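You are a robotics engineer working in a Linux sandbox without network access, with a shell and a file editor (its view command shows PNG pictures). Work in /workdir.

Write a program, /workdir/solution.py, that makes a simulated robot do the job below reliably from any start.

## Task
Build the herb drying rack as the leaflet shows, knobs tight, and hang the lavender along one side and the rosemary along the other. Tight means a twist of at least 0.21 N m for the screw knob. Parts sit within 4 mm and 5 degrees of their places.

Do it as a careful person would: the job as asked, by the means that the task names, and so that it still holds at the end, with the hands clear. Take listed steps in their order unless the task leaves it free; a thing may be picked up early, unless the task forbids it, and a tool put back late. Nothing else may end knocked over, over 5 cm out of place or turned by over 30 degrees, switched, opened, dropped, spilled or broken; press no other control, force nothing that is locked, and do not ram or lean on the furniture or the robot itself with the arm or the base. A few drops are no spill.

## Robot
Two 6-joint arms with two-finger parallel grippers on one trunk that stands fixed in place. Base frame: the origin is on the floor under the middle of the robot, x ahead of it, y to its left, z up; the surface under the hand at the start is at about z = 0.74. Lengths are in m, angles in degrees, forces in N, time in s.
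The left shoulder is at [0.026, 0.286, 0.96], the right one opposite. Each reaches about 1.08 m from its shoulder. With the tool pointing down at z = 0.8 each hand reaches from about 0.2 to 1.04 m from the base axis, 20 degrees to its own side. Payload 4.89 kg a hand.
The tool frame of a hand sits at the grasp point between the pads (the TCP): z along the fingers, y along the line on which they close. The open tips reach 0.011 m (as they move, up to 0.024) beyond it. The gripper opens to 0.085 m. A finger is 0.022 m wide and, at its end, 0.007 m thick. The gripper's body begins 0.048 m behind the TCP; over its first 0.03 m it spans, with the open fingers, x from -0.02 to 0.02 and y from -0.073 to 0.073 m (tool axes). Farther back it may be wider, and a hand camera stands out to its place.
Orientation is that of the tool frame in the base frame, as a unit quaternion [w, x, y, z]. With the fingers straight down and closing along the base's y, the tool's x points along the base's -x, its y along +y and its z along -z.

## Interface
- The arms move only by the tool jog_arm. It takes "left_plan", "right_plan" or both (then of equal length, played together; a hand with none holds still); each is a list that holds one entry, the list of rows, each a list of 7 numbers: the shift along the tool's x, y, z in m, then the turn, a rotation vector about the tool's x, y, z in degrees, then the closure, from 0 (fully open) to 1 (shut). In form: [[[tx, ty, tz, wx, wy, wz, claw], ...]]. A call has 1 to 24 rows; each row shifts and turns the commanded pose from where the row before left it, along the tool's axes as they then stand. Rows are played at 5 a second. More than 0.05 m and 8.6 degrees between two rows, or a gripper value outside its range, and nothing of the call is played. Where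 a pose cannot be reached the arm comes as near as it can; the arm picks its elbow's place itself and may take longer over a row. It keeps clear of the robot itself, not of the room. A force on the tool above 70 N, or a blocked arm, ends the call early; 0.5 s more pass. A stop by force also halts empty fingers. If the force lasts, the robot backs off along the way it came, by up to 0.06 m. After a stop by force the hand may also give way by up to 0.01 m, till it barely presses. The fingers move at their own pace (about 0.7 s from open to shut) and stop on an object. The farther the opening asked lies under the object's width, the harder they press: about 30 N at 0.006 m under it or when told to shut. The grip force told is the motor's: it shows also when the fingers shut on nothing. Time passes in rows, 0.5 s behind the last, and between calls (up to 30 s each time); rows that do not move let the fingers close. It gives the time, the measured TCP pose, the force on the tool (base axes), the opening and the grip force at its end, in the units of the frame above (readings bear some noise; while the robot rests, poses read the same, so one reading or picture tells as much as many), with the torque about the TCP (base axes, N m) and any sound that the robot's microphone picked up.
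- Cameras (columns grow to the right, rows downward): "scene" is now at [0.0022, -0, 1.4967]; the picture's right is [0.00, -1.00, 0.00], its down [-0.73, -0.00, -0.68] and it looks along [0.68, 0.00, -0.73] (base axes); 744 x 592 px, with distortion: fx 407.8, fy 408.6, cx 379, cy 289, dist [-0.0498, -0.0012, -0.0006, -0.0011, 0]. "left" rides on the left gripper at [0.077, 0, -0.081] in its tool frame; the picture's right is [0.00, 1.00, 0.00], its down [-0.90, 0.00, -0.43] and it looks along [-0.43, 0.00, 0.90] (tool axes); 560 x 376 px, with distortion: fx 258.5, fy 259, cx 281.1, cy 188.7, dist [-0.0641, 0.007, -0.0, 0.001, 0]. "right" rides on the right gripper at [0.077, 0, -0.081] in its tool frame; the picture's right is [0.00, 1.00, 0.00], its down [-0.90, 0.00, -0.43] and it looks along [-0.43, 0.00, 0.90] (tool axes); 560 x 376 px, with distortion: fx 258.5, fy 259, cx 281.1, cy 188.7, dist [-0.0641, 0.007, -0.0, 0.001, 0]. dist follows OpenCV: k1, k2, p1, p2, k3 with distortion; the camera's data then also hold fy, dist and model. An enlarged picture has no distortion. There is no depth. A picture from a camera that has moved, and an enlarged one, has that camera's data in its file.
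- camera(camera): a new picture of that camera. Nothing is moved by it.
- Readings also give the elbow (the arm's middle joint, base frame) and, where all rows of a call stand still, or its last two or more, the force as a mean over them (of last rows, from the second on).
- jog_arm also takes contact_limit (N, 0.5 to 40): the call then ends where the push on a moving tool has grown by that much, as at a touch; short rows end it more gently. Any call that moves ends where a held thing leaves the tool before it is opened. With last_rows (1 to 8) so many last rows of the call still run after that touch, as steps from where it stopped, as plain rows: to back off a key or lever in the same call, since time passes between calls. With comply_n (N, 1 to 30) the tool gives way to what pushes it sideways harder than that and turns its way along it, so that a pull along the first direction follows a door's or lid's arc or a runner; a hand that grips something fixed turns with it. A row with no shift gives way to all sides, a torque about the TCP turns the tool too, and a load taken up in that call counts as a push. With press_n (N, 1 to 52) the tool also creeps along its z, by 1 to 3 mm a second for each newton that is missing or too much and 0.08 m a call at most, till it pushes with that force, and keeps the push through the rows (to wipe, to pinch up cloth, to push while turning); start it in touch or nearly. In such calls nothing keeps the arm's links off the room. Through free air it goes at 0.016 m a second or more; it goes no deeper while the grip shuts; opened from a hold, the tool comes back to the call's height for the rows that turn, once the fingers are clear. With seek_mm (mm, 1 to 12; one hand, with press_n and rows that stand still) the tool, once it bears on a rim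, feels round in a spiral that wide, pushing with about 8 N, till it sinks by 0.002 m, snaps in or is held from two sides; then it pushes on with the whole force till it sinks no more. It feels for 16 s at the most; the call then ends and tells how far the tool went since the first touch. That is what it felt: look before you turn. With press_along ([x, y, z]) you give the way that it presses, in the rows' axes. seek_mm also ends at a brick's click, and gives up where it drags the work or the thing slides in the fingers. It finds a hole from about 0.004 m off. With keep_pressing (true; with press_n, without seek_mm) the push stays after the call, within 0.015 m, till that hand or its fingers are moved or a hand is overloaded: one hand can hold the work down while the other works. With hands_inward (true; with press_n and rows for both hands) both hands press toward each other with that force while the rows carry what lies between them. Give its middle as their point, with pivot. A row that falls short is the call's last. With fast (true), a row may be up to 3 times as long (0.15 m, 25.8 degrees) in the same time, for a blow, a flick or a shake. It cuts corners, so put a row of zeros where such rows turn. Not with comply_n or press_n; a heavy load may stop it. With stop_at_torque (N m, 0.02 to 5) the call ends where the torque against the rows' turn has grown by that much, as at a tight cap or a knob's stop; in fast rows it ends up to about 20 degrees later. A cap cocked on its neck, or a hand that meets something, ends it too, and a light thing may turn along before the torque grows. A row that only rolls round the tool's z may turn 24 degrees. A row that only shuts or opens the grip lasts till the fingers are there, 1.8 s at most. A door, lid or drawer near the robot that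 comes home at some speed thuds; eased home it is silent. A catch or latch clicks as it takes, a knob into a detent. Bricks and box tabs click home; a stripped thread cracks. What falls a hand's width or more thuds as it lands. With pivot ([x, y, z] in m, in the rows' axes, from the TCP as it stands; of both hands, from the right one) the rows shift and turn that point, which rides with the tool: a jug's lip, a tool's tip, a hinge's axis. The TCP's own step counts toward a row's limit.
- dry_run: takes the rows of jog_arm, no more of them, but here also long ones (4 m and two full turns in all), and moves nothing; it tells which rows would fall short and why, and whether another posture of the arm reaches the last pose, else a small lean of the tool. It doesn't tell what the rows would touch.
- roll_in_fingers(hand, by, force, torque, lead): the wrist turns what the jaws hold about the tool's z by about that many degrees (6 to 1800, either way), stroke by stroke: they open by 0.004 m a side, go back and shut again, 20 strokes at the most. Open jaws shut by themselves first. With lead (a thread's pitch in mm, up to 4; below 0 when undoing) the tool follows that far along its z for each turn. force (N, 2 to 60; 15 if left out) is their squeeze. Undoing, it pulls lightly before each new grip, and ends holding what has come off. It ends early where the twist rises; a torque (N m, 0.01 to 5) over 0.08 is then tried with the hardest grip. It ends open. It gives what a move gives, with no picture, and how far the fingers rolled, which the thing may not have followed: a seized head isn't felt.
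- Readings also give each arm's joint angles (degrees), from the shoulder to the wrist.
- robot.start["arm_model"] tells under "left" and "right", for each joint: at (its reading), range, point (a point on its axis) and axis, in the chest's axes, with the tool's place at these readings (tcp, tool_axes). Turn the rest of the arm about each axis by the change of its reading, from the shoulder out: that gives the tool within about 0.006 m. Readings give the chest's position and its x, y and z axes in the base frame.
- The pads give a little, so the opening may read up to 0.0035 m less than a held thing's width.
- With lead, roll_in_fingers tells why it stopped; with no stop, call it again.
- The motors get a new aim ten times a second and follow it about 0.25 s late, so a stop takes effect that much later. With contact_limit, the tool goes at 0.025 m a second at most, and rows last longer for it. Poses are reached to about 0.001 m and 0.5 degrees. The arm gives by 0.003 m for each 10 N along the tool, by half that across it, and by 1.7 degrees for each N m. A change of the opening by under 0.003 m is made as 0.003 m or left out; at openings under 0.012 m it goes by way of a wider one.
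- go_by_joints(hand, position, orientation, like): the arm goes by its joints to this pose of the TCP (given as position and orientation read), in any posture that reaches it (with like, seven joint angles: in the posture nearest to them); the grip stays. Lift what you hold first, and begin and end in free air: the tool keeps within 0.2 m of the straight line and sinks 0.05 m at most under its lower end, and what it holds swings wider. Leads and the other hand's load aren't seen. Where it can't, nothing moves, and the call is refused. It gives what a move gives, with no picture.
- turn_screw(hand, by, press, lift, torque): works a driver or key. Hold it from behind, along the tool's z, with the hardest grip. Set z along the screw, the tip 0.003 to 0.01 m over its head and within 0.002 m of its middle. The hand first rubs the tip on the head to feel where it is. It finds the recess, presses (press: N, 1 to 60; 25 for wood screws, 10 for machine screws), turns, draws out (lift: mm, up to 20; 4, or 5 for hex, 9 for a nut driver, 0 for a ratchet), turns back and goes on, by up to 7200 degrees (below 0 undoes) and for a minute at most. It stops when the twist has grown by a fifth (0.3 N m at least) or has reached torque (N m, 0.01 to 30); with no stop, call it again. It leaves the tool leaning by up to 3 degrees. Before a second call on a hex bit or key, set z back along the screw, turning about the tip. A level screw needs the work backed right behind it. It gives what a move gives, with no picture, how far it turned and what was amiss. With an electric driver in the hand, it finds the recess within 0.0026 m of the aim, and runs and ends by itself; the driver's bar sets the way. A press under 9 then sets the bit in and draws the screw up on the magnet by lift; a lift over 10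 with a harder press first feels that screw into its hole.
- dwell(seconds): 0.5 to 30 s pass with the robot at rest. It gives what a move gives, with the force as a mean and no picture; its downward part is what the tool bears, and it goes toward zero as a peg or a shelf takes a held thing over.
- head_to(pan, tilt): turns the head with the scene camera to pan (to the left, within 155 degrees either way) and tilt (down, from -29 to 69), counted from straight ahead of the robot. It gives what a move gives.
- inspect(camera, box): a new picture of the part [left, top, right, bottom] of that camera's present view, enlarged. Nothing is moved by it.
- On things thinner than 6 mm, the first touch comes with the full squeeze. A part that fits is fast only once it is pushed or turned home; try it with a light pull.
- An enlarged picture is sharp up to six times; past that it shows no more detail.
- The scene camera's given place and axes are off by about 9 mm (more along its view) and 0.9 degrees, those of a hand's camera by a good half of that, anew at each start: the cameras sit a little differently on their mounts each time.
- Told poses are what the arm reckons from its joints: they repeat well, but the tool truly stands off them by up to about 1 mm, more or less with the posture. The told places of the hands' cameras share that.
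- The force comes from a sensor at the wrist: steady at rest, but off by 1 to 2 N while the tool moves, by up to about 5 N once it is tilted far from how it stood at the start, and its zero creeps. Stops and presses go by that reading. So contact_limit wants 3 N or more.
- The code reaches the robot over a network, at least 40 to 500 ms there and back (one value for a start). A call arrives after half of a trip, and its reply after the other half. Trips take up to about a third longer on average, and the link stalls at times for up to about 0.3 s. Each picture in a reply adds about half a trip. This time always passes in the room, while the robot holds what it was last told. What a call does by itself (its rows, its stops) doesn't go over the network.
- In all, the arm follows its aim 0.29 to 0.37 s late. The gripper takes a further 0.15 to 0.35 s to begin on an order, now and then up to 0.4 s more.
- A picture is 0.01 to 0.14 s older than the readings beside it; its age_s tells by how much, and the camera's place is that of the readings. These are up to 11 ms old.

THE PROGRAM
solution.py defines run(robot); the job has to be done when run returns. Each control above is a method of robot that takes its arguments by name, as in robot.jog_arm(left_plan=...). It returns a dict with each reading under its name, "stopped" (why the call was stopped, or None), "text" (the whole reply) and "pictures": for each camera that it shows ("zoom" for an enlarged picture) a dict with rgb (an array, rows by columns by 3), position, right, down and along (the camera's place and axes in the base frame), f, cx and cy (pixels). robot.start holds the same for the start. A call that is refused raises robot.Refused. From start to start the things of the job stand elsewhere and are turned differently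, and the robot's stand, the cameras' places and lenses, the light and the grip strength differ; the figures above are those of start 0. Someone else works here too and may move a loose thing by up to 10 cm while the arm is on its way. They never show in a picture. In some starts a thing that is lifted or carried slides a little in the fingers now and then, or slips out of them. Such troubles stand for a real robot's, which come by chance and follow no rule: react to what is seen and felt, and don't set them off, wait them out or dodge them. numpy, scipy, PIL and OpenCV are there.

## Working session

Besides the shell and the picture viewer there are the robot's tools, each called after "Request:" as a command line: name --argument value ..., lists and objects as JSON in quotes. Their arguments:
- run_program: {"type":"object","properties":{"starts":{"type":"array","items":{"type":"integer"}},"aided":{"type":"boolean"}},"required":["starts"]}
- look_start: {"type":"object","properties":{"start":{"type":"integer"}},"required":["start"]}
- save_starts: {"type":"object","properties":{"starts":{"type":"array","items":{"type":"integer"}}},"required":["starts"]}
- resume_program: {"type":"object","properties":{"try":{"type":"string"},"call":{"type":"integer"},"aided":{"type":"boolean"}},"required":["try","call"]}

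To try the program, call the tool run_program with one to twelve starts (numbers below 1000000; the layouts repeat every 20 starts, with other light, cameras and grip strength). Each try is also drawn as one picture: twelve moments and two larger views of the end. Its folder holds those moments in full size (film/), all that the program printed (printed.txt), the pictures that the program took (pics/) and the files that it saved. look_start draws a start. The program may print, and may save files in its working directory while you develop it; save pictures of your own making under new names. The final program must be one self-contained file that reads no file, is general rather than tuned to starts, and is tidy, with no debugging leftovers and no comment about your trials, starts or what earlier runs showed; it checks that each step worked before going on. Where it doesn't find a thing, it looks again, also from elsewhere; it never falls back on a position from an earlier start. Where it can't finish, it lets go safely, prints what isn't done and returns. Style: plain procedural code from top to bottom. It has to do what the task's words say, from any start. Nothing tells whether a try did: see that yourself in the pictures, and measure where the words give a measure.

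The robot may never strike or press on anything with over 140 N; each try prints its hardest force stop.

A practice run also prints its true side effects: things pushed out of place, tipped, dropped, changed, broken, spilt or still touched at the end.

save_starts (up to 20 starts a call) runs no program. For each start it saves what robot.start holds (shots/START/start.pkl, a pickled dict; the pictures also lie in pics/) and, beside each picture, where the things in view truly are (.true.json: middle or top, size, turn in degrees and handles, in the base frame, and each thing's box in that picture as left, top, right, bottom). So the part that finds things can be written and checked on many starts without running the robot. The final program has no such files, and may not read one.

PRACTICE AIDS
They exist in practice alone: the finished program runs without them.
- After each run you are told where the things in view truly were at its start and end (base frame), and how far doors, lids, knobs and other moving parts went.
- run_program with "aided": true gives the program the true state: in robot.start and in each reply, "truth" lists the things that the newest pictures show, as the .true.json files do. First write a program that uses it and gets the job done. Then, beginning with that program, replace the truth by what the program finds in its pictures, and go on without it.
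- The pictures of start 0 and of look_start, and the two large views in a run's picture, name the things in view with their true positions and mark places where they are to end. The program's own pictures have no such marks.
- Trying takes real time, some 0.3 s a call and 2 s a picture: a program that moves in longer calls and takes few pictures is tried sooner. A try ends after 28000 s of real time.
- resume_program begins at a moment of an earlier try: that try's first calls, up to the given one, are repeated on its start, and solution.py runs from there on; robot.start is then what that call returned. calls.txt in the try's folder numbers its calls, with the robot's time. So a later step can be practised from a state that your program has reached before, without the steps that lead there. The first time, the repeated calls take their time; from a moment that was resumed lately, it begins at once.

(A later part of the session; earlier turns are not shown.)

```bash
cd /workdir; cat src/c_vision.py
```

```text
# ---------------------------------------------------------------------------------------------------------- pictures

def pose_of(shot):
    u, _, vt = np.linalg.svd(np.array([shot["right"], shot["down"], shot["along"]]).T)
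    return np.array(shot["position"]), u @ vt


def look(camera, points=None):
    """An undistorted picture, enlarged so that it just shows the points."""
    lens = S["lens"][camera]
    height, width = lens["rgb"].shape[:2]
    box = np.array([0, 0, width, height])
    if points is not None:
        told = S["scene"] if camera == "scene" else chain(tool(camera), (CAMERA_PLACE, CAMERA_AXES.T))
        seen = within(nudged(told, S["error"][camera]), np.reshape(points, (-1, 3)))
        xy = np.clip(seen[:, :2] / np.maximum(seen[:, 2:], 0.02), -1.3, 1.3)
        uv = xy * (1 + lens["dist"][0] * (xy ** 2).sum(1, keepdims=True)) * lens["f"] + [lens["cx"], lens["cy"]]
        size = box[2:] * np.clip(((np.ptp(uv, axis=0) + 8) / box[2:]).max(), 1 / 6, 1)
        corner = np.clip((uv.min(0) + uv.max(0) - size) / 2, 0, box[2:] - size)
        box = np.r_[corner, corner + size]
    reply = S["robot"].inspect(camera=camera, box=[int(round(v)) for v in box])
    log_truth(reply)  #DBG
    shot = reply["pictures"]["zoom"]
    pic = {"camera": camera, "told": pose_of(shot), "rgb": shot["rgb"], "f": shot["f"],
           "middle": np.array([shot["cx"], shot["cy"]])}
    pic["pose"] = nudged(pic["told"], S["error"][camera])
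    if camera == "scene":
        S["scene"] = pic["told"]
    else:
        pic["tool"] = chain(pic["told"], inverse((CAMERA_PLACE, CAMERA_AXES.T)))
        pic["opening"] = opening(camera)
        place, axes = told_tool(camera)
        S["bias"][camera] = pic["tool"][0] - place, pic["tool"][1] @ axes.T
    log_pic(pic)  #DBG
    return pic


def project(pic, points, pose=None):
    seen = within(pose or pic["pose"], points)
    return seen[..., :2] / np.maximum(seen[..., 2:], 1e-3) * pic["f"] + pic["middle"]


def sample(image, uv):
    uv = uv.astype(np.float32)
    return cv2.remap(image, uv[..., 0], uv[..., 1], cv2.INTER_LINEAR, borderMode=cv2.BORDER_REPLICATE)


def covered(pic, bodies):
    """A mask of what lies behind these bodies, each given by points that span it."""
    mask = np.zeros(pic["rgb"].shape[:2], np.uint8)
    for points in bodies:
        cv2.fillConvexPoly(mask, cv2.convexHull(project(pic, points).clip(-5000, 5000).astype(np.int32)), 1)
    return cv2.dilate(mask, np.ones((5, 5)))


def in_view(pic, points, past_fingers=True):
    """Which of the points lie in the picture and are not hidden by the camera's own gripper or by what it holds."""
    uv = project(pic, points)
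    seen = ((uv > 3) & (uv < np.array(pic["rgb"].shape[1::-1]) - 4)).all(-1)
    if "held" in pic:
        seen &= sample(pic["held"], uv[None])[0] == 0
    if "tool" in pic and past_fingers:
        eye, local = within(pic["tool"], pic["pose"][0]), within(pic["tool"], points)
        half, tip = pic["opening"] / 2, tip_reach(pic["opening"])
        slant = (half - 0.0055) / (tip + 0.0324)
        for x in (0.018, 0.011, 0.0, -0.011):
            share = (eye[0] - x) / np.maximum(eye[0] - local[..., 0], 1e-6)
            y = np.abs(eye[1] + share * (local[..., 1] - eye[1])) - half
            back = tip - eye[2] - share * (local[..., 2] - eye[2])
            finger = (x < 0.012) & (back > -0.001) & (y > 0.0005) & (y < 0.009 + 0.4 * back)
            linkage = (back > 0.033) & (y > -0.0005 - slant * (back - 0.036)) & (y < back - 0.008)
            seen &= ~((share < 1) & (finger | linkage))
    return seen


# ------------------------------------------------------------------------------------------------------ edge fitting
# An outline is an array of short strokes, each a pair of points on an edge of the part.

def line(a, b, count, trim=0.1):
    a, b = np.array(a, float), np.array(b, float)
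    points = a + (b - a) * np.linspace(trim, 1 - trim, count)[:, None]
    return np.stack([points, points + (b - a) / np.linalg.norm(b - a) * 1e-4], 1)


def ring(middle, radius, count, first=0.0, last=360.0):
    angles = np.radians(first + (last - first) * (np.arange(count)[:, None] + 0.5) / count + [0, 0.5])
    return middle + radius * np.stack([np.cos(angles), np.sin(angles), 0 * angles], -1)


def frame(middle, half_x, half_y, count_x, count_y, trim=0.1):
    ends = middle + np.array([[-1, -1, 0], [1, -1, 0], [1, 1, 0], [-1, 1, 0], [-1, -1, 0]]) * [half_x, half_y, 0]
    return np.concatenate([line(ends[k], ends[k + 1], (count_x, count_y)[k % 2], trim) for k in range(4)])


def flanks(eye, radius, top, bottom, count):
    """The two lines where an upright cylinder turns out of sight."""
    away = np.arctan2(eye[1], eye[0])
    spread = np.arccos(min(1.0, radius / max(np.hypot(eye[0], eye[1]), 1e-6)))
    feet = [radius * np.array([np.cos(away + s * spread), np.sin(away + s * spread), 0]) for s in (-1, 1)]
    return np.concatenate([line(foot + top * UP, foot + bottom * UP, count) for foot in feet])


def edges_near(pic, strokes, normals, reach):
    """The offsets, in pixels along each stroke's normal, and the strengths of the likeliest edges near it."""
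    if "smooth" not in pic:
        pic["smooth"] = cv2.GaussianBlur(12 * np.sqrt(pic["rgb"].astype(np.float32) + 4), (0, 0), 0.9)
    steps = np.arange(-np.ceil(reach) - 1.5, np.ceil(reach) + 1.6, 0.5)
    across = strokes[:, :1] + normals[:, None] * steps[:, None]
    along = normals[:, None, ::-1] * [1, -1]
    profile = np.mean([sample(pic["smooth"], across + k * along) for k in (-3, -1, 1, 3)], 0)
    slope = np.linalg.norm(profile[:, 2:] - profile[:, :-2], axis=2)
    a, b, c = slope[:, :-2], slope[:, 1:-1], slope[:, 2:]
    strength = ((b > a) & (b >= c) & (b > 1.6)) * b / (b + 5)
    offset = steps[2:-2] + np.clip(0.25 * (a - c) / np.minimum(a - 2 * b + c, -1e-6), -0.5, 0.5)
    likeliest = np.argsort(-strength * np.exp(-(steps[2:-2] / reach) ** 2), axis=1)[:, :10]
    return np.take_along_axis(offset, likeliest, 1), np.take_along_axis(strength, likeliest, 1)


def matches(offsets, strengths, shifts, width=1.0):
    """How well each stroke, once it is shifted, matches each of the edges near it."""
    return strengths / (1 + ((offsets - shifts[..., None]) / (1.5 * width)) ** 2) ** 2


def best_of_many(offsets, strengths, slopes, gain):
    """Scatters guesses widely, then ever more narrowly around the best of them.  Gives the very best."""
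    dice, count = np.random.default_rng(0), slopes.shape[1]
    guesses = np.r_[np.zeros((1, count)), 1.3 * dice.normal(size=(1500, count))]
    offsets, strengths = offsets.astype(np.float32), strengths.astype(np.float32)
    for width in (3.0, 2.2, 1.6, 1.2, 1.0):
        match = matches(offsets, strengths, (guesses @ slopes.T).astype(np.float32), width).max(2)
        best = guesses[np.argsort(0.5 * (guesses ** 2).sum(1) - gain * match.sum(1))[:40]]
        scatter = np.linalg.cholesky(np.linalg.inv(slopes.T @ slopes / len(slopes) / width ** 2 + np.eye(count)))
        guesses = np.r_[best, np.repeat(best, 14, 0) + 0.7 * dice.normal(size=(560, count)) @ scatter.T]
    return best[0]


def fit_edges(pics, model, spreads, past_fingers=True):
    """Finds the numbers, each expected within its spread of zero, that lay a model's outlines on the pictures' edges.

    model(numbers) gives for each picture the outline and the camera's pose.  Gives the numbers, their support (the
    share of the visible strokes that lie on an edge, in the worst picture), and a merit by which fits are compared.
    """
    spreads, numbers = np.array(spreads, float), np.zeros(len(spreads))
    for wide in (True, False, False):
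        found, models = [], [model((numbers + step) * spreads) for step in np.r_[[0 * numbers], np.eye(len(numbers)) / 50]]
        for pic, shapes in zip(pics, zip(*models)):
            (outline, pose), (uv, *moved) = shapes[0], [project(pic, *shape) for shape in shapes]
            normals = (uv[:, 1] - uv[:, 0])[:, ::-1] * [-1, 1]
            normals /= np.linalg.norm(normals, axis=1, keepdims=True) + 1e-12
            slopes = 50 * ((np.array(moved) - uv)[:, :, 0] * normals).sum(2).T
            noise = 0.4 + 0.00015 * pic["f"] / np.median(np.linalg.norm(outline[:, 0] - pose[0], axis=1))
            reach = np.clip(3 * np.percentile(np.linalg.norm(slopes, axis=1), 90) * wide, 2 + 4 * noise, 90)
            offsets, strengths = edges_near(pic, uv, normals, reach)
            seen = in_view({**pic, "pose": pose}, outline[:, 0], past_fingers)
            found.append((offsets / noise, strengths * seen[:, None], slopes / noise, seen))
        offsets, strengths, slopes, seen = (np.concatenate(part) for part in zip(*found))
        gain, rows = min(1.0, 40 / max(seen.sum(), 1)), np.arange(len(seen))
        change = best_of_many(offsets, strengths, slopes, 1.5 * gain) if wide else 0 * numbers
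        for _ in range(4):
            match = matches(offsets, strengths, slopes @ change)
            nearest = rows, match.argmax(1)
            weighted = slopes.T * 1.5 * gain * match[nearest]
            change = np.linalg.solve(weighted @ slopes + np.eye(len(numbers)), weighted @ offsets[nearest] - numbers)
        numbers = numbers + change
    on_edge = ((np.abs(offsets - (slopes @ change)[:, None]) < 1.6) & (strengths > 0)).any(1)
    merit = (match[nearest].sum() - 0.3 * seen.sum()) * min(1.0, 40 / len(seen)) * 1.5 - 0.5 * numbers @ numbers
    log_fit(pics, [project(pic, *shape) for pic, shape in zip(pics, model(numbers * spreads))], on_edge, seen)  #DBG
    shares = np.split(on_edge, np.cumsum([len(entry[3]) for entry in found])[:-1])
    return numbers * spreads, min(hit.sum() / max(entry[3].sum(), 12) for hit, entry in zip(shares, found)), merit


def fit_part(pics, outline, starts, spreads):
    """The pose of a part that fits the pictures best, sought near each of the starts, and the share on its edges.

    outline(eye) is the part's outline as seen from a place in its own frame.
    """
    def fit(pose, spreads):
        shapes = [outline(within(pose, pic["pose"][0])) for pic in pics]
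        change, support, merit = fit_edges(
            pics, lambda v: [(at(nudged(pose, v), shape), pic["pose"]) for shape, pic in zip(shapes, pics)], spreads)
        return nudged(pose, change), support, merit

    fits = [fit(start, spreads) for start in starts]
    part, support, merit = max([fits[0][:2] + (fits[0][2] + 1,)] + fits[1:], key=lambda fit: fit[2])
    log_job(pics, outline, starts, spreads, part, support, merit)  #DBG
    return part, support


def around(pose, *steps):
    """The pose nudged by all combinations of the steps, given for each of its six freedoms; the least nudge first."""
    changes = np.stack(np.meshgrid(*steps, *[[0]] * (6 - len(steps))), -1).reshape(-1, 6)
    order = np.linalg.norm(changes * [1, 1, 1, 0.001, 0.001, 0.001], axis=1).argsort()
    return [nudged(pose, change) for change in changes[order]]


def lying(shift, spin):
    """Spreads for a part that rests flat at a known height."""
    return [shift, shift, 0.0003, 0.05, 0.05, spin]


# ---------------------------------------------------------------------------------------------- outlines of the parts

def pad_outline(width):
    half, tip, strokes = width / 2, tip_reach(width), []
    slant = np.array([0.066, tip + 0.081]) / np.hypot(0.066, tip + 0.081)
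    crest_x, crest_z = 0.006 + 0.005 * slant[1], tip - 0.005 + 0.005 * slant[0]
    for inner, rubber, outer in np.outer((-1, 1), half + np.array([0, 0.0015, 0.0065])):
        strokes += [line((-0.006, inner, tip), (0.006, inner, tip), 10),
                    line((-0.011, inner, tip - 0.005), (-0.011, inner, tip - 0.022), 10),
                    line((0.011, outer, tip - 0.005), (0.011, outer, tip - 0.0375), 10),
                    line((0.011, rubber, tip - 0.005), (0.011, rubber, tip - 0.0375), 8),
                    line((crest_x, inner, crest_z), (crest_x, outer, crest_z), 8, 0.2),
                    line((0.011, rubber, tip - 0.0375), (0.011, outer, tip - 0.0375), 5, 0.2)]
    return np.concatenate(strokes)


def box_outline(eye, size, top, foot, rounding, counts):
    """For each side of a box its foot where the side faces the eye, and else its top."""
    half, strokes = np.array(size) / 2, []
    for axis, side in ((0, -1), (0, 1), (1, -1), (1, 1)):
        out, along = side * np.eye(3)[axis], np.eye(3)[1 - axis] * (half[1 - axis] - rounding)
        middle = out * half[axis] + UP * (foot if eye @ out - half[axis] > 0.02 * eye[2] else top)
        strokes.append(line(middle - along, middle + along, counts[axis], 0.03))
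    return np.concatenate(strokes)


def base_outline(eye):
    """The sides, and the sockets and recesses that are still empty."""
    strokes = [box_outline(eye, BASE_SIZE, 0.0, foot, 0.002, (9, 13)) for foot in (0.0, -BASE_SIZE[2])]
    for side in (-1, 1):
        if ("post", side) not in S["placed"]:
            strokes.append(frame((side * SOCKET_AT, 0, 0), 0.0113, 0.0113, 5, 5, 0.15))
        if ("dish", side) not in S["placed"]:
            strokes.append(frame((side * RECESS_AT, 0, 0), 0.0513, 0.0303, 8, 5))
    return np.concatenate(strokes)


def dish_outline(eye):
    return box_outline(eye, DISH_SIZE, -0.0004, 0.004 - DISH_SIZE[2], 0.007, (12, 16))


def post_outline(eye):
    """The top and the two long edges that bound the shaft; the origin is the middle of the wooden top."""
    half = POST_SIDE / 2
    feet = np.array([[-1, -1, 0], [1, -1, 0], [1, 1, 0], [-1, 1, 0]]) * (half - 0.0002)
    bearing = fold(np.degrees(np.arctan2(feet[:, 1] - eye[1], feet[:, 0] - eye[0])), 360,
                   np.degrees(np.arctan2(-eye[1], -eye[0])))
    strokes = [frame((0, 0, -0.0003), half - 0.0002, half - 0.0002, 6, 6, 0.15), stud_outline(eye)]
    if np.hypot(eye[0], eye[1]) > 0.03:
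        strokes += [line(foot, foot - 0.15 * UP, 12, 0.03) for foot in feet[[bearing.argmin(), bearing.argmax()]]]
    return np.concatenate(strokes)


def stud_outline(eye):
    """The tip, and the flanks down to where the rail begins; the origin is that of the post."""
    away = np.degrees(np.arctan2(eye[1], eye[0]))
    return np.concatenate([ring(STUD_LENGTH * UP, 0.002, 6, away + 135, away + 225),
                           ring(STUD_LENGTH * UP, 0.002, 4, away - 60, away + 60),
                           flanks(eye, 0.003, STUD_LENGTH - 0.001, RAIL_SIZE[2] + 0.001, 6)])


def held_post_outline(eye):
    """What the hand's camera, on the post's -x side, sees of it between and below the fingers."""
    half = POST_SIDE / 2 - 0.0002
    strokes = [line((x, -0.009, z), (x, 0.009, z), 12, 0) for x, z in (
        (half, -0.0003), (-half, -0.0003), (-half, 0.0012 - POST_LENGTH))]
    strokes += [line((-half, y, -0.045), (-half, y, 0.01 - POST_LENGTH), 10, 0) for y in (-half, half)]
    return np.concatenate(strokes + [stud_outline(eye), ring(STUD_LENGTH * UP, 0.002, 8)])


def rail_outline(eye):
    length, half = RAIL_SIZE[0] / 2, RAIL_SIZE[1] / 2
    strokes = []
    for s in (-1, 1):
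        stops = sorted([-length, length] + [s * x + t for x in SLOTS_AT for t in (-0.006, 0.006)])
        strokes += [line((s * length, -half, 0), (s * length, half, 0), 8), ring((s * SOCKET_AT, 0, 0), 0.00375, 12)]
        strokes += [line((a, s * half, 0), (b, s * half, 0), 6) for a, b in zip(stops[::2], stops[1::2])]
        for x in s * np.array(SLOTS_AT):
            strokes += [line((x - 0.011, s * 0.005, 0), (x + 0.011, s * 0.005, 0), 4, 0.15),
                        line((x - 0.006, s * 0.0096, -POCKET_DEPTH), (x + 0.006, s * 0.0096, -POCKET_DEPTH), 2, 0.3)]
            for t in (-1, 1):
                strokes += [line((x + t * 0.011, s * 0.005, 0), (x + t * 0.011, s * 0.027, 0), 3, 0.2),
                            line((x + t * 0.006, s * 0.0096, -POCKET_DEPTH),
                                 (x + t * 0.006, s * 0.027, -POCKET_DEPTH), 3, 0.2)]
    return np.concatenate(strokes)


def rail_end_outline(side):
    """An outline of just one end of the rail, with the hole for the stud."""
    def outline(eye):
        ends = frame((side * (RAIL_SIZE[0] / 2 - 0.022), 0, 0), 0.022, RAIL_SIZE[1] / 2, 12, 12, 0.04)
        return np.concatenate([ends[side * ends[:, 0, 0] > RAIL_SIZE[0] / 2 - 0.043],
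                               ring((side * SOCKET_AT, 0, 0), 0.00375, 8)])
    return outline


def knob_outline(eye):
    """The edge of the top, and those stretches of the belly and of the foot that face the eye."""
    away, slant = np.degrees(np.arctan2(eye[1], eye[0])), max(np.hypot(eye[0], eye[1]) / abs(eye[2]), 0.1)
    belly, foot = np.degrees(np.arccos([-0.1 / slant, 0.1 / slant]))
    return np.concatenate([ring(-0.0017 * UP, 0.0127, 24), ring(-0.006 * UP, 0.0136, 16, away - belly, away + belly),
                           ring(-0.017 * UP, 0.0132, int(foot / 6), away - foot, away + foot)])


def fallen_knob_outline(eye):
    """Seen from below, the foot and the brass boss with its hole.  From the side, the flanks and the near rims."""
    away, foot = np.degrees(np.arctan2(eye[1], eye[0])), BOSS_HEIGHT - KNOB_HEIGHT
    if -eye[2] > np.hypot(eye[0], eye[1]):
        return np.concatenate([ring(foot * UP, 0.0132, 20), ring(-KNOB_HEIGHT * UP, BOSS_RADIUS, 16),
                               ring(-KNOB_HEIGHT * UP, 0.003, 10)])
    return np.concatenate([flanks(eye, 0.0136, -0.005, foot, 6), flanks(eye, BOSS_RADIUS, foot, -KNOB_HEIGHT, 3),
                           ring(foot * UP, 0.0132, 12, away - 75, away + 75),
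                           ring(-KNOB_HEIGHT * UP, BOSS_RADIUS, 8, away - 70, away + 70),
                           ring(-0.0017 * UP, 0.0127, 12, away - 75, away + 75)])


def lying_post_outline(eye):
    half = POST_SIDE / 2
    shaft = box_outline(eye[::-1] + [POST_LENGTH / 2, 0, 0], (POST_LENGTH, POST_SIDE, POST_SIDE), half, -half, 0.001,
                        (5, 14))[..., ::-1] - POST_LENGTH / 2 * UP
    return np.concatenate([shaft, flanks(eye, 0.003, STUD_LENGTH - 0.001, 0.004, 8)])


def collar_outline(eye):
    """The collar's upper half; the origin is the middle of the collar's end, and the herbs lie along -z."""
    away = np.degrees(np.arctan2(eye[1], eye[0]))
    strokes = [ring(0 * UP, COLLAR_RADIUS, 12, away - 75, away + 75)]
    if eye[2] > 0:
        strokes.append(ring(0 * UP, COLLAR_RADIUS, 16, away + 90, away + 270))
    if np.hypot(eye[0], eye[1]) > 0.03:
        strokes.append(flanks(eye, COLLAR_RADIUS, 0, -COLLAR_LENGTH * 0.6, 6))
    return np.concatenate(strokes)


def bunch_outline(eye):
    """The collar and the neck."""
    away, end = np.degrees(np.arctan2(eye[1], eye[0])), -COLLAR_LENGTH
    strokes = [collar_outline(eye), ring(end * UP, COLLAR_RADIUS - 0.0003, 12, away - 75, away + 75),
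               flanks(eye, NECK_RADIUS, end - 0.014, end - 0.03, 8)]
    if eye[2] < end:
        strokes += [ring(end * UP, COLLAR_RADIUS - 0.0003, 5, away + a, away + a + 45) for a in (100, 215)]
    return np.concatenate(strokes)
```

```bash
cd /workdir; cat src/d_finding.py
```

```text
# ---------------------------------------------------------------------------------------------------- finding by colour

def chroma(rgb):
    """Each pixel's tint as a complex number: how much redder, and how much bluer, than green it is."""
    logs = np.log(cv2.GaussianBlur(rgb.astype(np.float32), (0, 0), 0.8) + 6)
    return logs[..., 0] - logs[..., 1] + 1j * (logs[..., 2] - logs[..., 1])


def grey_point(shot):
    """The tint that the grey table top has in one of the first pictures."""
    pic = {"pose": pose_of(shot), "rgb": shot["rgb"], "f": shot["f"], "middle": np.array([shot["cx"], shot["cy"]])}
    grid = plan_grid((0.45, TABLE_LOW[1]), TABLE_HIGH)[::3, ::3].reshape(-1, 2)
    points = np.c_[grid, np.full(len(grid), TABLE)]
    column, row = project(pic, points[in_view(pic, points)]).astype(int).T
    light = shot["rgb"].max(2)[row, column]
    tint = chroma(shot["rgb"])[row, column][light >= np.median(light)]
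    grey = np.median(tint.real) + 1j * np.median(tint.imag)
    for radius in (0.2, 0.12, 0.08):
        grey = tint[np.abs(tint - grey) < radius].mean()
    return grey


def colour_map(pic, name):
    """How well each pixel matches a colour, from 0 to 1."""
    if name not in pic:
        tint, light = chroma(pic["rgb"]) - S["grey"][pic["camera"]], pic["rgb"].max(2).astype(float)
        if name == "pale":
            match = np.clip((0.22 - np.abs(tint)) / 0.08, 0, 1) * np.clip((light - 40) / 20, 0, 1)
        else:
            hue, width, least, darkest = COLOURS[name]
            match = np.clip(2 - 2 * np.abs(fold(np.angle(tint, deg=True) - hue, 360)) / width, 0, 1)
            match *= np.clip((np.abs(tint) - least) / 0.08, 0, 1) * np.clip((light - darkest) / 15, 0, 1)
        pic[name] = match.astype(np.float32)
    return pic[name]


def plan_grid(low, high):
    return np.stack(np.meshgrid(*(np.arange(a, b, CELL) for a, b in zip(low[:2], high[:2])), indexing="ij"), -1)


def plan_view(pic, colour, grid, z):
    """The colour as seen from straight above, for what lies at the height z.

    What is out of view, or hidden by parts that are in their places, counts a half.
    """
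    points = np.dstack([grid, np.full(grid.shape[:2], z)])
    blur = 0.4 * CELL * pic["f"] / max(pic["pose"][0][2] - z, 0.05)
    if colour == "edge":
        logs = cv2.GaussianBlur(np.log(pic["rgb"].max(2).astype(np.float32) + 10), (0, 0), blur + 0.6)
        slope = np.hypot(*np.gradient(sample(logs, project(pic, points))))
        view = np.clip(cv2.dilate(slope, np.ones((3, 3))) / 0.02 - 1, 0, 1)
    else:
        view = sample(cv2.GaussianBlur(colour_map(pic, colour), (0, 0), blur), project(pic, points))
    rack = covered(pic, [at(pose, corners(*EXTENTS[kind])) for (kind, _), pose in S["placed"].items()])
    return np.where(in_view(pic, points) & (sample(rack, project(pic, points)) == 0), view, 0.5).astype(np.float32)


def patch(half_x, half_y, x=0.0, y=0.0):
    cells = plan_grid((-half_x, -half_y), (half_x, half_y)).reshape(-1, 2)
    return cells - cells.mean(0) + [x, y]


def sides(half_x, half_y, width):
    """Four strips around a rectangle."""
    return [strip for s in (-1, 1) for strip in (patch(half_x, width / 2, 0, s * (half_y + width / 2)),
                                                 patch(width / 2, half_y, s * (half_x + width / 2), 0))]


def pattern(kind):
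    """A part's looks, and the yaws to try.

    The looks are layers of (colour, height over the support, weight, points); at a weight under 0 the colour is absent.
    """
    if kind in ("base", "rail"):
        colour, (x, y, z) = ("brown", np.array(BASE_SIZE) / 2) if kind == "base" else ("wood", np.array(RAIL_SIZE) / 2)
        return ([(colour, z, 1, patch(x / 2, y, s * x / 2)) for s in (-1, 1)]
                + [(colour, z, -1, strip) for strip in sides(x + z / 2, y + z / 2, 0.012)]), range(0, 180, 4)
    if kind == "dish":
        return ([("pale", 0.012, 1, patch(0.046, 0.025)), ("edge", 0.004, -0.4, patch(0.03, 0.01)),
                 ("pale", 0.012, -0.5, np.concatenate(sides(0.053, 0.033, 0.007)))]
                + [("edge", 0.016, 1, strip) for strip in sides(0.048, 0.027, 0.003)]), range(0, 180, 6)
    if kind == "lying post":
        return ([("wood", 0.018, 1, patch(0.042, 0.007, s * 0.045)) for s in (-1, 1)]
                + [("wood", 0.018, -1, strip) for strip in sides(0.1, 0.018, 0.008)]), range(0, 180, 3)
    if kind == "lying knob":
        return [("blue", 0.012, -1, patch(0.009, 0.009)), ("brown", 0.012, 1, patch(0.012, 0.012)),
                ("brown", 0.012, -1, np.concatenate(sides(0.019, 0.019, 0.007)))], [0]
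    if kind == "knob":
        return ([("brown", 0.012, 1, patch(0.008, 0.008)), ("wood", 0.012, -1, patch(0.016, 0.016))]
                + [("brown", 0.012, -1, strip) for strip in sides(0.019, 0.019, 0.007)]), [0]
    if kind == "post":
        return ([("wood", z, 1, patch(0.008, 0.008)) for z in (0.01, 0.07, 0.13, 0.183)]
                + [("wood", z, -1, np.concatenate(sides(h, h, 0.007))) for z, h in ((0, 0.02), (0.186, 0.014))]), [0]
    head, other = ("purple", "green") if kind == "lavender" else ("green", "purple")
    return ([("wood", 0.01, 1, patch(0.008, 0.003, 0.009, s * 0.005)) for s in (-1, 1)]
            + [("wood", 0.01, -1, patch(0.004, 0.008, -0.008)), ("green", 0.01, -1, patch(0.005, 0.003, -0.011)),
               ("pale", 0.011, -1, patch(0.008, 0.002, 0.03)), ("pale", 0.012, -1, patch(0.03, 0.003, 0.07)),
               ("wood", 0.01, -1, np.concatenate([patch(0.012, 0.003, 0.034, s * 0.01) for s in (-1, 1)])),
               (head, 0.014, 1, patch(0.014, 0.008, 0.112)),
               (other, 0.014, -1, patch(0.014, 0.008, 0.112))]), range(0, 360, 4)


def search(pic, kind, low, high, floor):
    """The places between low and high where the picture shows such a part, as (score, x, y, yaw), the best first."""
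    layers, yaws = pattern(kind)
    size = int(max(np.linalg.norm(points, axis=1).max() for *_, points in layers) / CELL) + 2
    grid = plan_grid(np.array(low[:2]) - size * CELL, np.array(high[:2]) + size * CELL)
    views = {(colour, z): plan_view(pic, colour, grid, floor + z) for colour, z, *_ in layers}
    best, best_yaw = np.zeros(grid.shape[:2]), np.zeros(grid.shape[:2])
    for yaw in yaws:
        score = 1.0
        for colour, z, weight, points in layers:
            cells = np.rint(points @ turn([0, 0, yaw])[:2, :2].T / CELL).astype(int)
            first = np.minimum(cells.min(0), 0)
            kernel = np.zeros(np.maximum(cells.max(0), 0) - first + 1, np.float32)
            np.add.at(kernel, tuple((cells - first).T), 1 / len(points))
            share = cv2.filter2D(views[colour, z], -1, kernel, anchor=(int(-first[1]), int(-first[0])))
            score = score * ((weight < 0) + weight * share)
        best_yaw[score > best] = yaw
        best = np.maximum(best, score)
    best, best_yaw, grid = (a[size:-size, size:-size] for a in (best, best_yaw, grid))
    found, apart = [], {"base": 0.1, "rail": 0.1, "dish": 0.05, "post": 0.05, "lying post": 0.05}.get(kind, 0.024)
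    while best.max() > 0.1 and len(found) < 10:
        cell = np.unravel_index(best.argmax(), best.shape)
        found.append((best[cell], *grid[cell], best_yaw[cell]))
        best[np.linalg.norm(grid - grid[cell], axis=2) < apart] = 0
    return found
```

```bash
cd /workdir; sed -n 1,430p src/e_steps.py
```

```text
def outline_of(kind):
    return {"base": base_outline, "dish": dish_outline, "post": post_outline, "rail": rail_outline,
            "knob": knob_outline, "lying post": lying_post_outline, "lying knob": fallen_knob_outline,
            UPTURNED: fallen_knob_outline, STANDING: collar_outline}.get(kind, bunch_outline)


def resting(kind, x, y, yaw, floor):
    """The pose of a part that rests on a support at the height floor."""
    if kind in HERBS:
        return np.array([x, y, floor + COLLAR_RADIUS]), turn([0, 0, yaw]) @ turn([0, -93, 0])
    middle, half = EXTENTS[kind]
    if kind in LYING.values():
        return chain(flat(x, y, floor + half[0], yaw), ((-LENGTHS[kind] / 2, 0, 0), turn([0, -90, 0])))
    return flat(x, y, floor + half[2] - middle[2], fold(yaw, 180, -30))


def worth(kind, score, x, y, yaw):
    """A find's score; more for a part of the rack on the tray, and none off the stretch from the table's front to
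    the leaflet."""
    pose, half = S["tray"]
    place = within(pose, [x, y, 0])
    on_tray = kind in WIDTHS and kind not in HERBS and (np.abs(place) < half)[:2].all()
    return score * (1 + on_tray) * (-half[0] - 0.06 < place[0] < half[0] + LEAFLET_BEHIND_TRAY / 2)


def spot(pic, kind, low, high, floor, least=0.0):
    """The rough poses of the parts of a kind that the picture shows, the likeliest first."""
    found = [entry for entry in search(pic, kind, low, high, floor) if worth(kind, *entry)]
    found.sort(key=lambda entry: -worth(kind, *entry))
    log("spot", kind, [np.round(f, 3).tolist() for f in found[:6]])  #DBG
    return [resting(kind, *entry[1:], floor) for entry in found if entry[0] > least]


def survey():
    """A picture of the whole table from the scene camera."""
    park(*HANDS)
    return look("scene", corners((0.7, 0.05, S["table"]), (0.27, 0.6, 0)))


def find_tray(pic):
    """The pose and the half sizes of the blue tray of parts; its x points away from the robot."""
    grid = plan_grid(TABLE_LOW, TABLE_HIGH)
    blue = cv2.morphologyEx(np.uint8(plan_view(pic, "blue", grid, S["table"]) > 0.6), cv2.MORPH_OPEN, np.ones((2, 2)))
    shapes = cv2.findContours(cv2.dilate(blue, np.ones((7, 7))), cv2.RETR_EXTERNAL, cv2.CHAIN_APPROX_SIMPLE)[0]
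    if not shapes or max(map(cv2.contourArea, shapes)) * CELL ** 2 < 0.03:
        raise Trouble("the tray of parts is not in sight")
    box = cv2.boxPoints(cv2.minAreaRect(max(shapes, key=cv2.contourArea)))[:, ::-1] * CELL + grid[0, 0]
    pose = flat(*box.mean(0), 0, fold(np.degrees(np.arctan2(*(box[1] - box[0])[::-1])), 90))
    return pose, np.abs(within(pose, np.c_[box, np.zeros(4)])).max(0) - 3 * CELL


def support_under(kind):
    return S["table"] + TRAY_FLOOR * (kind != "base")


def note_parts(pic, kinds):
    for kind in kinds:
        S["seen"][kind] = spot(pic, kind, TABLE_LOW, TABLE_HIGH, support_under(kind))[:6]


def viewpoint(target, yaw, height, back):
    """A tool pose at a height over the target, and back from it so that the camera comes more nearly over it."""
    axes = down(yaw)
    return target - back * axes[:, 0] + height * UP, axes


def look_from_above(view, height, points=None):
    """A picture by the left hand from this view.  From afar the hand comes at the height over the table."""
    near = gap(tool("left")[0], view[0]) < 0.07
    travel("left", view, min(height, view[0][2] - S["table"]) if near else max(height, 0.27))
    return look("left", points)


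def grasp_yaw(kind, part):
    if kind in LYING.values():
        return fold(yaw_of(part[1]) + 180, 360)
    return fold(yaw_of(part[1]), 90) if kind == "post" else fold(yaw_of(part[1]), 180, -30)


def measure(pic, kind, rough):
    """The exact pose of a resting part from its rough one, or None where its edges are not there.

    The part may also lie on another one, and so be nearer to the camera.
    """
    sight = (rough[0] - pic["pose"][0]) / (rough[0] - pic["pose"][0])[2]
    starts = [(rough[0] + level * sight, rough[1]) for level in (0, 0.012, 0.026)]
    tilt = 1.5 if kind in ("dish", "rail") else 0.3
    spreads = [0.005, 0.005, 0.002, tilt, tilt, 0.01 if kind == "knob" else 3]
    if kind in HERBS:
        spreads = [0.002, 0.003, 0.004, 3, 1, 0.01]
    elif kind == "post":
        starts = around(rough, [0], [0], [0], [0], [0], (0, 15, -15, 30, -30, 45))
    elif kind == "base":
        starts = around(rough, (0, -0.008, 0.008), [0])
    elif kind == STANDING:
        starts = around(rough, *[(0, -0.009, 0.009, -0.018, 0.018)] * 2)
        spreads = [0.003, 0.003, 0.002, 0.01, 0.01, 0.01]
    elif kind in LYING.values():
        middle, knob = at(rough, -LENGTHS[kind] / 2 * UP), kind == "lying knob"
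        starts = [resting(kind, *middle[:2], yaw_of(rough[1]) + spin, middle[2] - EXTENTS[kind][1][0])
                  for spin in range(0, 360, 20 if knob else 180)]
        starts += [(middle - 0.014 * UP, down(yaw_of(rough[1])))] * knob
        spreads = [0.003, 0.004, 0.003, 8 if knob else 2, 2, 0.01]
    part, support = fit_part([pic], outline_of(kind), starts, spreads)
    return part if support > (0.64 if kind in ("base", "post", "lying knob") else 0.72) else None


def look_closely(hand, kind, guess):
    """Goes over a guessed pose and follows the part there till it is in plain view.  Gives its pose, or None."""
    height, back = {"base": (0.23, 0.0), "dish": (0.08, 0.04), "post": (0.07, 0.03), "rail": (0.13, 0.02),
                    "knob": (0.06, 0.05), "lying knob": (0.06, 0.04), "lying post": (0.2, -0.04),
                    STANDING: (0.07, 0.05)}.get(kind, (0.1, 0.0))
    for _ in range(3):
        yaw = grasp_yaw(kind, guess)
        view = leaned(hand, viewpoint(guess[0], yaw, height, back))
        while clearance(view, opening(hand)) < 0.012:
            view = leaned(hand, raised(view, 0.02))
        for other in HANDS:
            if other != hand and gap(tool(other)[0], view[0]) < 0.2:
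                park(other)
        travel(hand, view, 0.27 if gap(tool(hand)[0], guess[0]) > 0.08 or clearance(tool(hand), OPEN) < 0.06 else 0)
        pic = S["view"] = look(hand)
        roughs = [guess]
        if kind == "post" or guess[0][2] < S["table"] + 0.1:
            roughs = spot(pic, kind, guess[0] - 0.13, guess[0] + 0.13, support_under(kind), LEAST_SCORES[kind])[:5]
        roughs.sort(key=lambda rough: gap(rough[0], guess[0]))
        part = next(filter(None, (measure(pic, kind, rough) for rough in roughs)), None)
        if part is None:
            return None
        if gap(part[0], guess[0]) < 0.02 and (kind == "knob" or abs(fold(grasp_yaw(kind, part) - yaw, 360)) < 20):
            break
        guess = part
    return part


def locate(hand, kind):
    """Finds a loose part: where one was seen, else by a new look over the table, else by flying over it."""
    for stage in range(6):
        if stage == 1:
            note_parts(survey(), [kind])
        elif stage > 1:
            flyer, across = (("left", 0.3), ("left", 0.55), ("right", -0.2), ("right", -0.5))[stage - 2]
            park(*(other for other in HANDS if other != flyer))
            place = np.array([S["tray"][0][0][0] + 0.04, across, S["table"] + 0.33])
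            travel(flyer, (place, down(-90 if flyer == "left" else 90)), 0.3)
            note_parts(look(flyer), [kind])
            if flyer != hand:
                park(flyer)
        for _ in range(min(3, len(S["seen"][kind]))):
            guess = S["seen"][kind].pop(0)
            part = gap(guess[0], SHOULDERS[hand]) < 0.96 and look_closely(hand, kind, guess)
            if part:
                S["seen"][kind] = [part] + [other for other in S["seen"][kind] if gap(other[0], part[0]) > 0.025]
                return part
    raise Missing(f"no loose {kind} can be found within reach")


# ------------------------------------------------------------------------------------------------------- getting ready

def begin(robot):
    lens = robot.start["pictures"]
    S.clear()
    S.update(robot=robot, reply=robot.start, lens=lens, scene=pose_of(lens["scene"]), table=TABLE, base=None,
             gentle=np.mean(GENTLE_OPENINGS), aim={}, claw={}, held={}, placed={}, spare=None,
             seen={kind: [] for kind in [*EXTENTS, STANDING]},
             bias={hand: (np.zeros(3), np.eye(3)) for hand in HANDS},
             error={camera: np.zeros(6) for camera in lens},
             grey={camera: grey_point(lens[camera]) for camera in lens})
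    for hand in HANDS:
        S["aim"][hand] = tool(hand)
        set_opening(hand, 0.04)


def calibrate_on_pads(hand):
    """Finds how the hand's camera sits on its mount from its view of the finger pads.  Gives that picture."""
    for _ in range(3):
        outline = at(tool(hand), pad_outline(opening(hand)))
        pic = look(hand, outline.reshape(-1, 1, 3) + corners((0, 0, 0), 0.006))
        outline, fits = at(pic["tool"], pad_outline(pic["opening"])), []
        for start in np.c_[np.mgrid[-1:2, -1:2, -1:2].reshape(3, -1).T * [0.005, 0.005, 0.007], np.zeros((27, 3))]:
            change, support, merit = fit_edges([pic], lambda v: [(outline, nudged(pic["told"], start + v))],
                                               [0.002, 0.002, 0.003, 0.4, 0.4, 0.4], past_fingers=False)
            fits.append((merit, support, start + change))
        _, support, error = max(fits, key=lambda fit: fit[0])
        log("pads", hand, round(support, 2), (error * [1e3, 1e3, 1e3, 1, 1, 1]).round(2))  #DBG
        if support > 0.8:
            S["error"][hand] = error
            return pic
        move(hand, (S["aim"][hand][0], turn([0, 0, -40]) @ S["aim"][hand][1]))
    raise Trouble(f"the {hand} camera does not show the finger pads clearly")


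def calibrate_on_base(pads, base):
    """Refines the left camera's error and the base's pose from two opposite views.  Sets the table's height."""
    views = []
    for yaw in (55, -95):
        travel("left", viewpoint(base[0], yaw, 0.23, 0.0), 0.26)
        views.append(look("left", at(base, corners((0, 0, 0), (0.18, 0.085, 0)))))
    S["error"]["left"], S["base"] = agree_on(pads, views, flat(*base[0], yaw_of(base[1])))
    S["table"] = S["base"][0][2] - BASE_SIZE[2]


def agree_on(pads, views, base):
    """The camera's error and the base's pose with which the picture of the pads and the views of the base agree."""
    pics, spreads = [pads] + views, np.array(MOUNT_SPREADS + [0.004, 0.004, 0.004, 1])
    outlines = [pad_outline(pads["opening"])] + [base_outline(within(base, view["pose"][0])) for view in views]
    alone = [pads["tool"]] + [fit_part([view], base_outline, around(base, (0, -0.004, 0.004), [0]),
                                       [0.003, 0.003, 0.002, 0.3, 0.3, 1])[0] for view in views]
    targets = [project(pic, at(pose, outline), nudged(pic["told"], S["error"]["left"]))
               for pic, pose, outline in zip(pics, alone, outlines)]

    def moved(v):
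        return nudged(base, np.r_[v[6:9], 0, 0, v[9]])

    def model(v):
        return [(at(pads["tool"] if pic is pads else moved(v), outline), nudged(pic["told"], v[:6]))
                for pic, outline in zip(pics, outlines)]

    def misses(shares):
        return np.concatenate([0.5 * (project(pic, *shape) - target).ravel()
                               for pic, shape, target in zip(pics, model(shares * spreads), targets)] + [shares])

    first = least_squares(misses, np.zeros(10)).x * spreads
    change, support, _ = fit_edges(pics, lambda v: model(first + v), spreads / 4, past_fingers=False)
    log("cal", ((first + change)[:6] * [1e3, 1e3, 1e3, 1, 1, 1]).round(2), round(support, 2), (1e3 * moved(first + change)[0]).round(1))  #DBG
    if support < 0.7:
        raise Trouble("the views of the base do not agree")
    return (first + change)[:6], moved(first + change)


def get_ready():
    """Looks the table over, calibrates the cameras and notes where the parts are."""
    pic = survey()
    S["tray"] = find_tray(pic)
    note_parts(pic, ["base"])
    calibrate_on_pads("right")
    pads = calibrate_on_pads("left")
    calibrate_on_base(pads, locate("left", "base"))
    starts = around(S["base"], (0, -0.018, 0.018), (0, -0.018, 0.018))
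    seen, support = fit_part([pic], base_outline, starts, [0.007, 0.007, 0.003, 0.3, 0.3, 0.7])
    if support > 0.7:
        S["error"]["scene"][:3] += (S["base"][0] - seen[0]) @ pic["pose"][1]
        pic["pose"] = nudged(pic["told"], S["error"]["scene"])
        S["tray"] = find_tray(pic)
    note_parts(pic, DEPTHS)


def farthest_reach(base):
    """How far from the left shoulder the work on a rack with this base goes."""
    places = at(base, [(s * x, t * y, 0) for s in (-1, 1) for t in (-1, 1) for x, y in ((SOCKET_AT, 0), (0.08, 0.05))])
    return max(gap(place, SHOULDERS["left"]) for place in places)


def room_around(base):
    """The least distances from the base to the tray of parts, to the herbs' tray and to the trays' front."""
    tray, half = S["tray"]
    rim = at(base, frame((0, 0, 0), BASE_SIZE[0] / 2, BASE_SIZE[1] / 2, 30, 12, 0)[:, 0])
    herbs = [at(bunch, -z * UP) for kind in HERBS for bunch in S["seen"][kind][:4] for z in (0, 0.07, BUNCH_LENGTH)]
    on_tray = within(tray, rim)[:, :2]
    return np.array([(np.abs(on_tray) - half[:2]).max(1).min(),
                     min([np.linalg.norm(rim[:, :2] - herb[:2], axis=1).min() - 0.045 for herb in herbs], default=1.0),
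                     on_tray[:, 0].min() + half[0]])


def bring_base_near():
    """Where the rack would stand beyond the left arm's reach, pulls the base nearer by the rib between its recesses."""
    def moved(change):
        return base[0] + [change[0], change[1], 0], turn([0, 0, change[2]]) @ base[1]

    def cost(change):
        return np.hypot(*change[:2]) + abs(change[2]) / 300 + 5 * max(0, farthest_reach(moved(change)) - RACK_REACH + 0.02)

    base = S["base"]
    if farthest_reach(base) < RACK_REACH:
        return
    least = np.minimum(room_around(base) - 0.001, [0.025, 0.015, 0.0])
    changes = np.mgrid[-0.2:0.001:0.01, -0.04:0.2:0.01, -20:21:10].reshape(3, -1).T
    change = next(change for change in sorted(changes, key=cost)
                  if all((room_around(moved(share * change)) > least).all() for share in (0.5, 1)))
    log("shift", change, farthest_reach(base), farthest_reach(moved(change)), room_around(base), room_around(moved(change)))  #DBG
    if farthest_reach(base) < farthest_reach(moved(change)) + 0.005:
        return
    rib = base[0] + (tip_reach(0.02) - RECESS_DEPTH) * UP, down(fold(yaw_of(base[1]) + 90, 180))
    travel("left", raised(rib, 0.012), 0.26, width=0.02)
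    feel("left", raised(rib, -0.004), step=0.003)
    if abs(tool("left")[0][2] - rib[0][2]) < 0.0035:
        move("left", raised(tool("left"), 0.0012))
        if 0.004 < grip("left", 0) < 0.012:
            hold = chain(inverse(S["aim"]["left"]), base)
            feel("left", chain(moved(change), inverse(hold)), limit=18)
            base = chain(tool("left"), hold)
        grip("left", 0.025)
    S["seen"]["base"] = [flat(*base[0], yaw_of(base[1]))]
    find_base()


def find_base():
    """Finds the base anew.  What is mounted on it has gone along with it."""
    S["seen"]["base"].append(S["base"])
    old, found = S["base"], locate("left", "base")
    S["base"] = flat(*found[0][:2], old[0][2], fold(yaw_of(found[1]), 180, yaw_of(old[1])))
    S["placed"] = {key: chain(S["base"], chain(inverse(old), part)) for key, part in S["placed"].items()}


# ------------------------------------------------------------------------------------------------ taking and holding

def holding(hand):
    """Whether the hand still has what it took."""
    return hand in S["held"] and opening(hand) > S["held"][hand]["least"] and squeeze(hand) > 2


def shut_on(hand, kind, free_push):
    """Shuts the fingers.  Shuts them anew where they squeeze a bunch amiss, or where their tips bear on something."""
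    wide = S["claw"][hand]
    for last in (False, False, True):
        asked = S["gentle"]
        grip(hand, asked * (kind in HERBS))
        bearing = push(hand) > free_push + 3 and not S["held"]
        if kind in HERBS and not S["held"] and not bearing and squeeze(hand) > 2:
            S["gentle"] = np.clip(asked + (squeeze(hand) - GENTLE_FORCE) / JAW_STIFFNESS, *GENTLE_OPENINGS)
        if last or not (bearing or S["gentle"] > asked + 0.0005):
            return opening(hand)
        grip(hand, OPEN * (1 - wide))
        if bearing:
            move(hand, drawn_back(tool(hand), 0.001))


def close_on(hand, kind, part, grasp, margin, outline):
    """Takes a part by a grasp that is given in the part's frame; herbs only gently.

    The part is measured once more on the way in.  With the view before, that gives its place in all directions.
    """
    width, lead = WIDTHS[kind], 0.045 if kind == "post" else 0.028
    before = drawn_back(chain(part, grasp), lead)
    travel(hand, before, S["aim"][hand][0][2] - S["table"], width=width + 2 * margin)
    size = 0.012 + np.minimum(EXTENTS[kind][1], [1, 1, 0.03])
    pics = [S["view"], look(hand, at(part, corners((0, 0, -0.01), size)))]
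    spreads = {bunch_outline: [0.0013, 0.003, 0.003, 1.5, 1.5, 0.01],
               collar_outline: [0.003, 0.003, 0.001, 0.01, 0.01, 0.01],
               knob_outline: [0.003, 0.003, 0.003, 0.01, 0.01, 0.01],
               fallen_knob_outline: [0.002, 0.003, 0.002, 3, 1, 0.01]}.get(outline, [0.003, 0.003, 0.003, 0.3, 0.3, 2])
    part, support = fit_part(pics, outline, [part], spreads)
    if support < 0.35:
        raise Trouble(f"the {kind} is no longer where it was seen")
    grasp, free_push = chain(part, grasp), push(hand)
    if feel(hand, drawn_back(grasp, lead - 0.005), grasp):
        if np.linalg.norm(tool(hand)[0] - grasp[0]) > 0.004:
            move(hand, before)
            raise Trouble(f"the fingers met something on their way to the {kind}")
    least = width - (0.0033 if kind in HERBS else 0.0045)
    if not (least < shut_on(hand, kind, free_push) < width + 0.003 and squeeze(hand) > 2):
        grip(hand, width + 2 * margin)
        move(hand, before)
        raise Trouble(f"the fingers did not shut on the {kind}")
    place, axes = chain(inverse(tool(hand)), part)
    inside = place * [1, 0, 1], axes
    S["held"][hand] = {"kind": kind, "pose": inside, "taken": inside, "least": least, "from": part}
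    S["seen"][kind] = [other for other in S["seen"][kind] if np.linalg.norm(other[0] - part[0]) > 0.025]


def let_go(hand, margin=0.005):
    grip(hand, WIDTHS[S["held"].pop(hand)["kind"]] + 2 * margin)


def along_rim(part):
    """The yaw at which the fingers shut along the tray's rim, where the part lies near that."""
    tray, half = S["tray"]
    to_end, to_side = np.abs(half - np.abs(within(tray, part[0])))[:2]
    return yaw_of(tray[1]) - 90 * (to_side < min(to_end, 0.035))


def crowded(knob):
    """Whether the last view shows another part where the fingers would come down beside a knob that is so turned."""
    spots = at(knob, [(x, s * y, -0.005) for x in (-0.011, 0, 0.011) for y in (0.02, 0.025) for s in (-1, 1)])
    pic = S["view"]
    return sum(sample(colour_map(pic, name), project(pic, spots)[None]).sum() for name in ("brown", "wood")) > 0.7


def take_from_above(kind, part, attempt=0):
    """The left hand takes a part that stands upright.  Later attempts vary the grasp."""
    yaw, spins, leans = grasp_yaw(kind, part), (0, 180), (0,)
    if kind == "post":
        spins = (0, -90, 90, 180)
    elif kind == "knob":
        yaw = along_rim(part) + (0, 90, 45, -45)[attempt % 4]
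        spins = sorted((0, 45, -45, 90, -90, 135, -135, 180), key=lambda spin: crowded(flat(*part[0], yaw + spin)))
    elif kind in HERBS:
        yaw, spins, leans = yaw_of(part[1]), (0,), (0, 8, -8, 16, -16) if ("rail", 0) in S["placed"] else (0,)
    along = 0.02 * (0, 1, -1)[attempt % 3] * (kind in ("dish", "rail"))
    tips = np.array([along, 0, -DEPTHS[kind]])
    choices = [(flat(*part[0], yaw + spin), drawn_back((tips, turn([0, lean, 0]) @ down(0)), tip_reach(WIDTHS[kind])))
               for lean in leans for spin in spins]
    rooms = [min(clearance(chain(*choice), WIDTHS[kind] + 0.01), 0.002) for choice in choices]
    if max(rooms) < -0.004:
        raise Trouble(f"there is no room for the hand around the {kind}")
    outline = collar_outline if kind in HERBS else outline_of(kind)
    close_on("left", kind, *choices[np.argmax(rooms)], 0.009 if kind == "post" else 0.0045, outline)


def shift_dish(dish, way):
    """Pushes a dish a little sideways from inside, to make room for the fingers beside it."""
    inside = chain(flat(*dish[0], grasp_yaw("dish", dish)), ((tip_reach(0.02) - 0.009) * UP, down(0)))
    travel("left", raised(inside, 0.02), 0.06, width=0.02)
    if not feel("left", inside):
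        feel("left", (at(inside, (0, 0.025 * way, 0)), inside[1]), limit=5.0)
    move("left", raised(tool("left"), 0.03))


def take_bunch(kind):
    """The right hand lifts a bunch by the lower end of its collar and holds it out; the left takes the upper end."""
    lower_end = np.array([tip_reach(WIDTHS[kind]) - 0.0072, 0, -0.023]), ACROSS
    bunch = locate("right", kind)
    if clearance(chain(bunch, lower_end), 0.032) < 0:
        raise Missing(f"there is no room for the right hand around the {kind}")
    close_on("right", kind, bunch, lower_end, 0.006, bunch_outline)
    tray, half = S["tray"]
    place = np.array([tray[0][0] - half[0] + 0.12, -0.2, S["table"] + 0.28])
    move("right", leaned("right", raised(S["aim"]["right"], 0.07)))
    travel("right", (place, turn([45, 0, 0]) @ down(90)), 0.2)
    if not holding("right"):
        raise Trouble(f"the {kind} slipped out of the fingers")
    bunch = held_part("right")[0], turn([-45, 0, 0])
    travel("left", chain(bunch, viewpoint(0 * UP, 0, 0.045, 0.065)), 0.33, width=0.04)
    S["view"] = look("left", at(bunch, corners((0, 0, 0), 0.028)))
    starts = around(bunch, [0], (0, -0.006, 0.006), [-0.0015])
    bunch, support = fit_part([S["view"]], collar_outline, starts, [0.002, 0.003, 0.0005, 0.01, 0.01, 0.01])
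    if support < 0.55:
        raise Trouble(f"the {kind} is not as it should be in the right hand")
    close_on("left", kind, bunch, ((tip_reach(WIDTHS[kind]) - DEPTHS[kind]) * UP, down(0)), 0.006, collar_outline)
```

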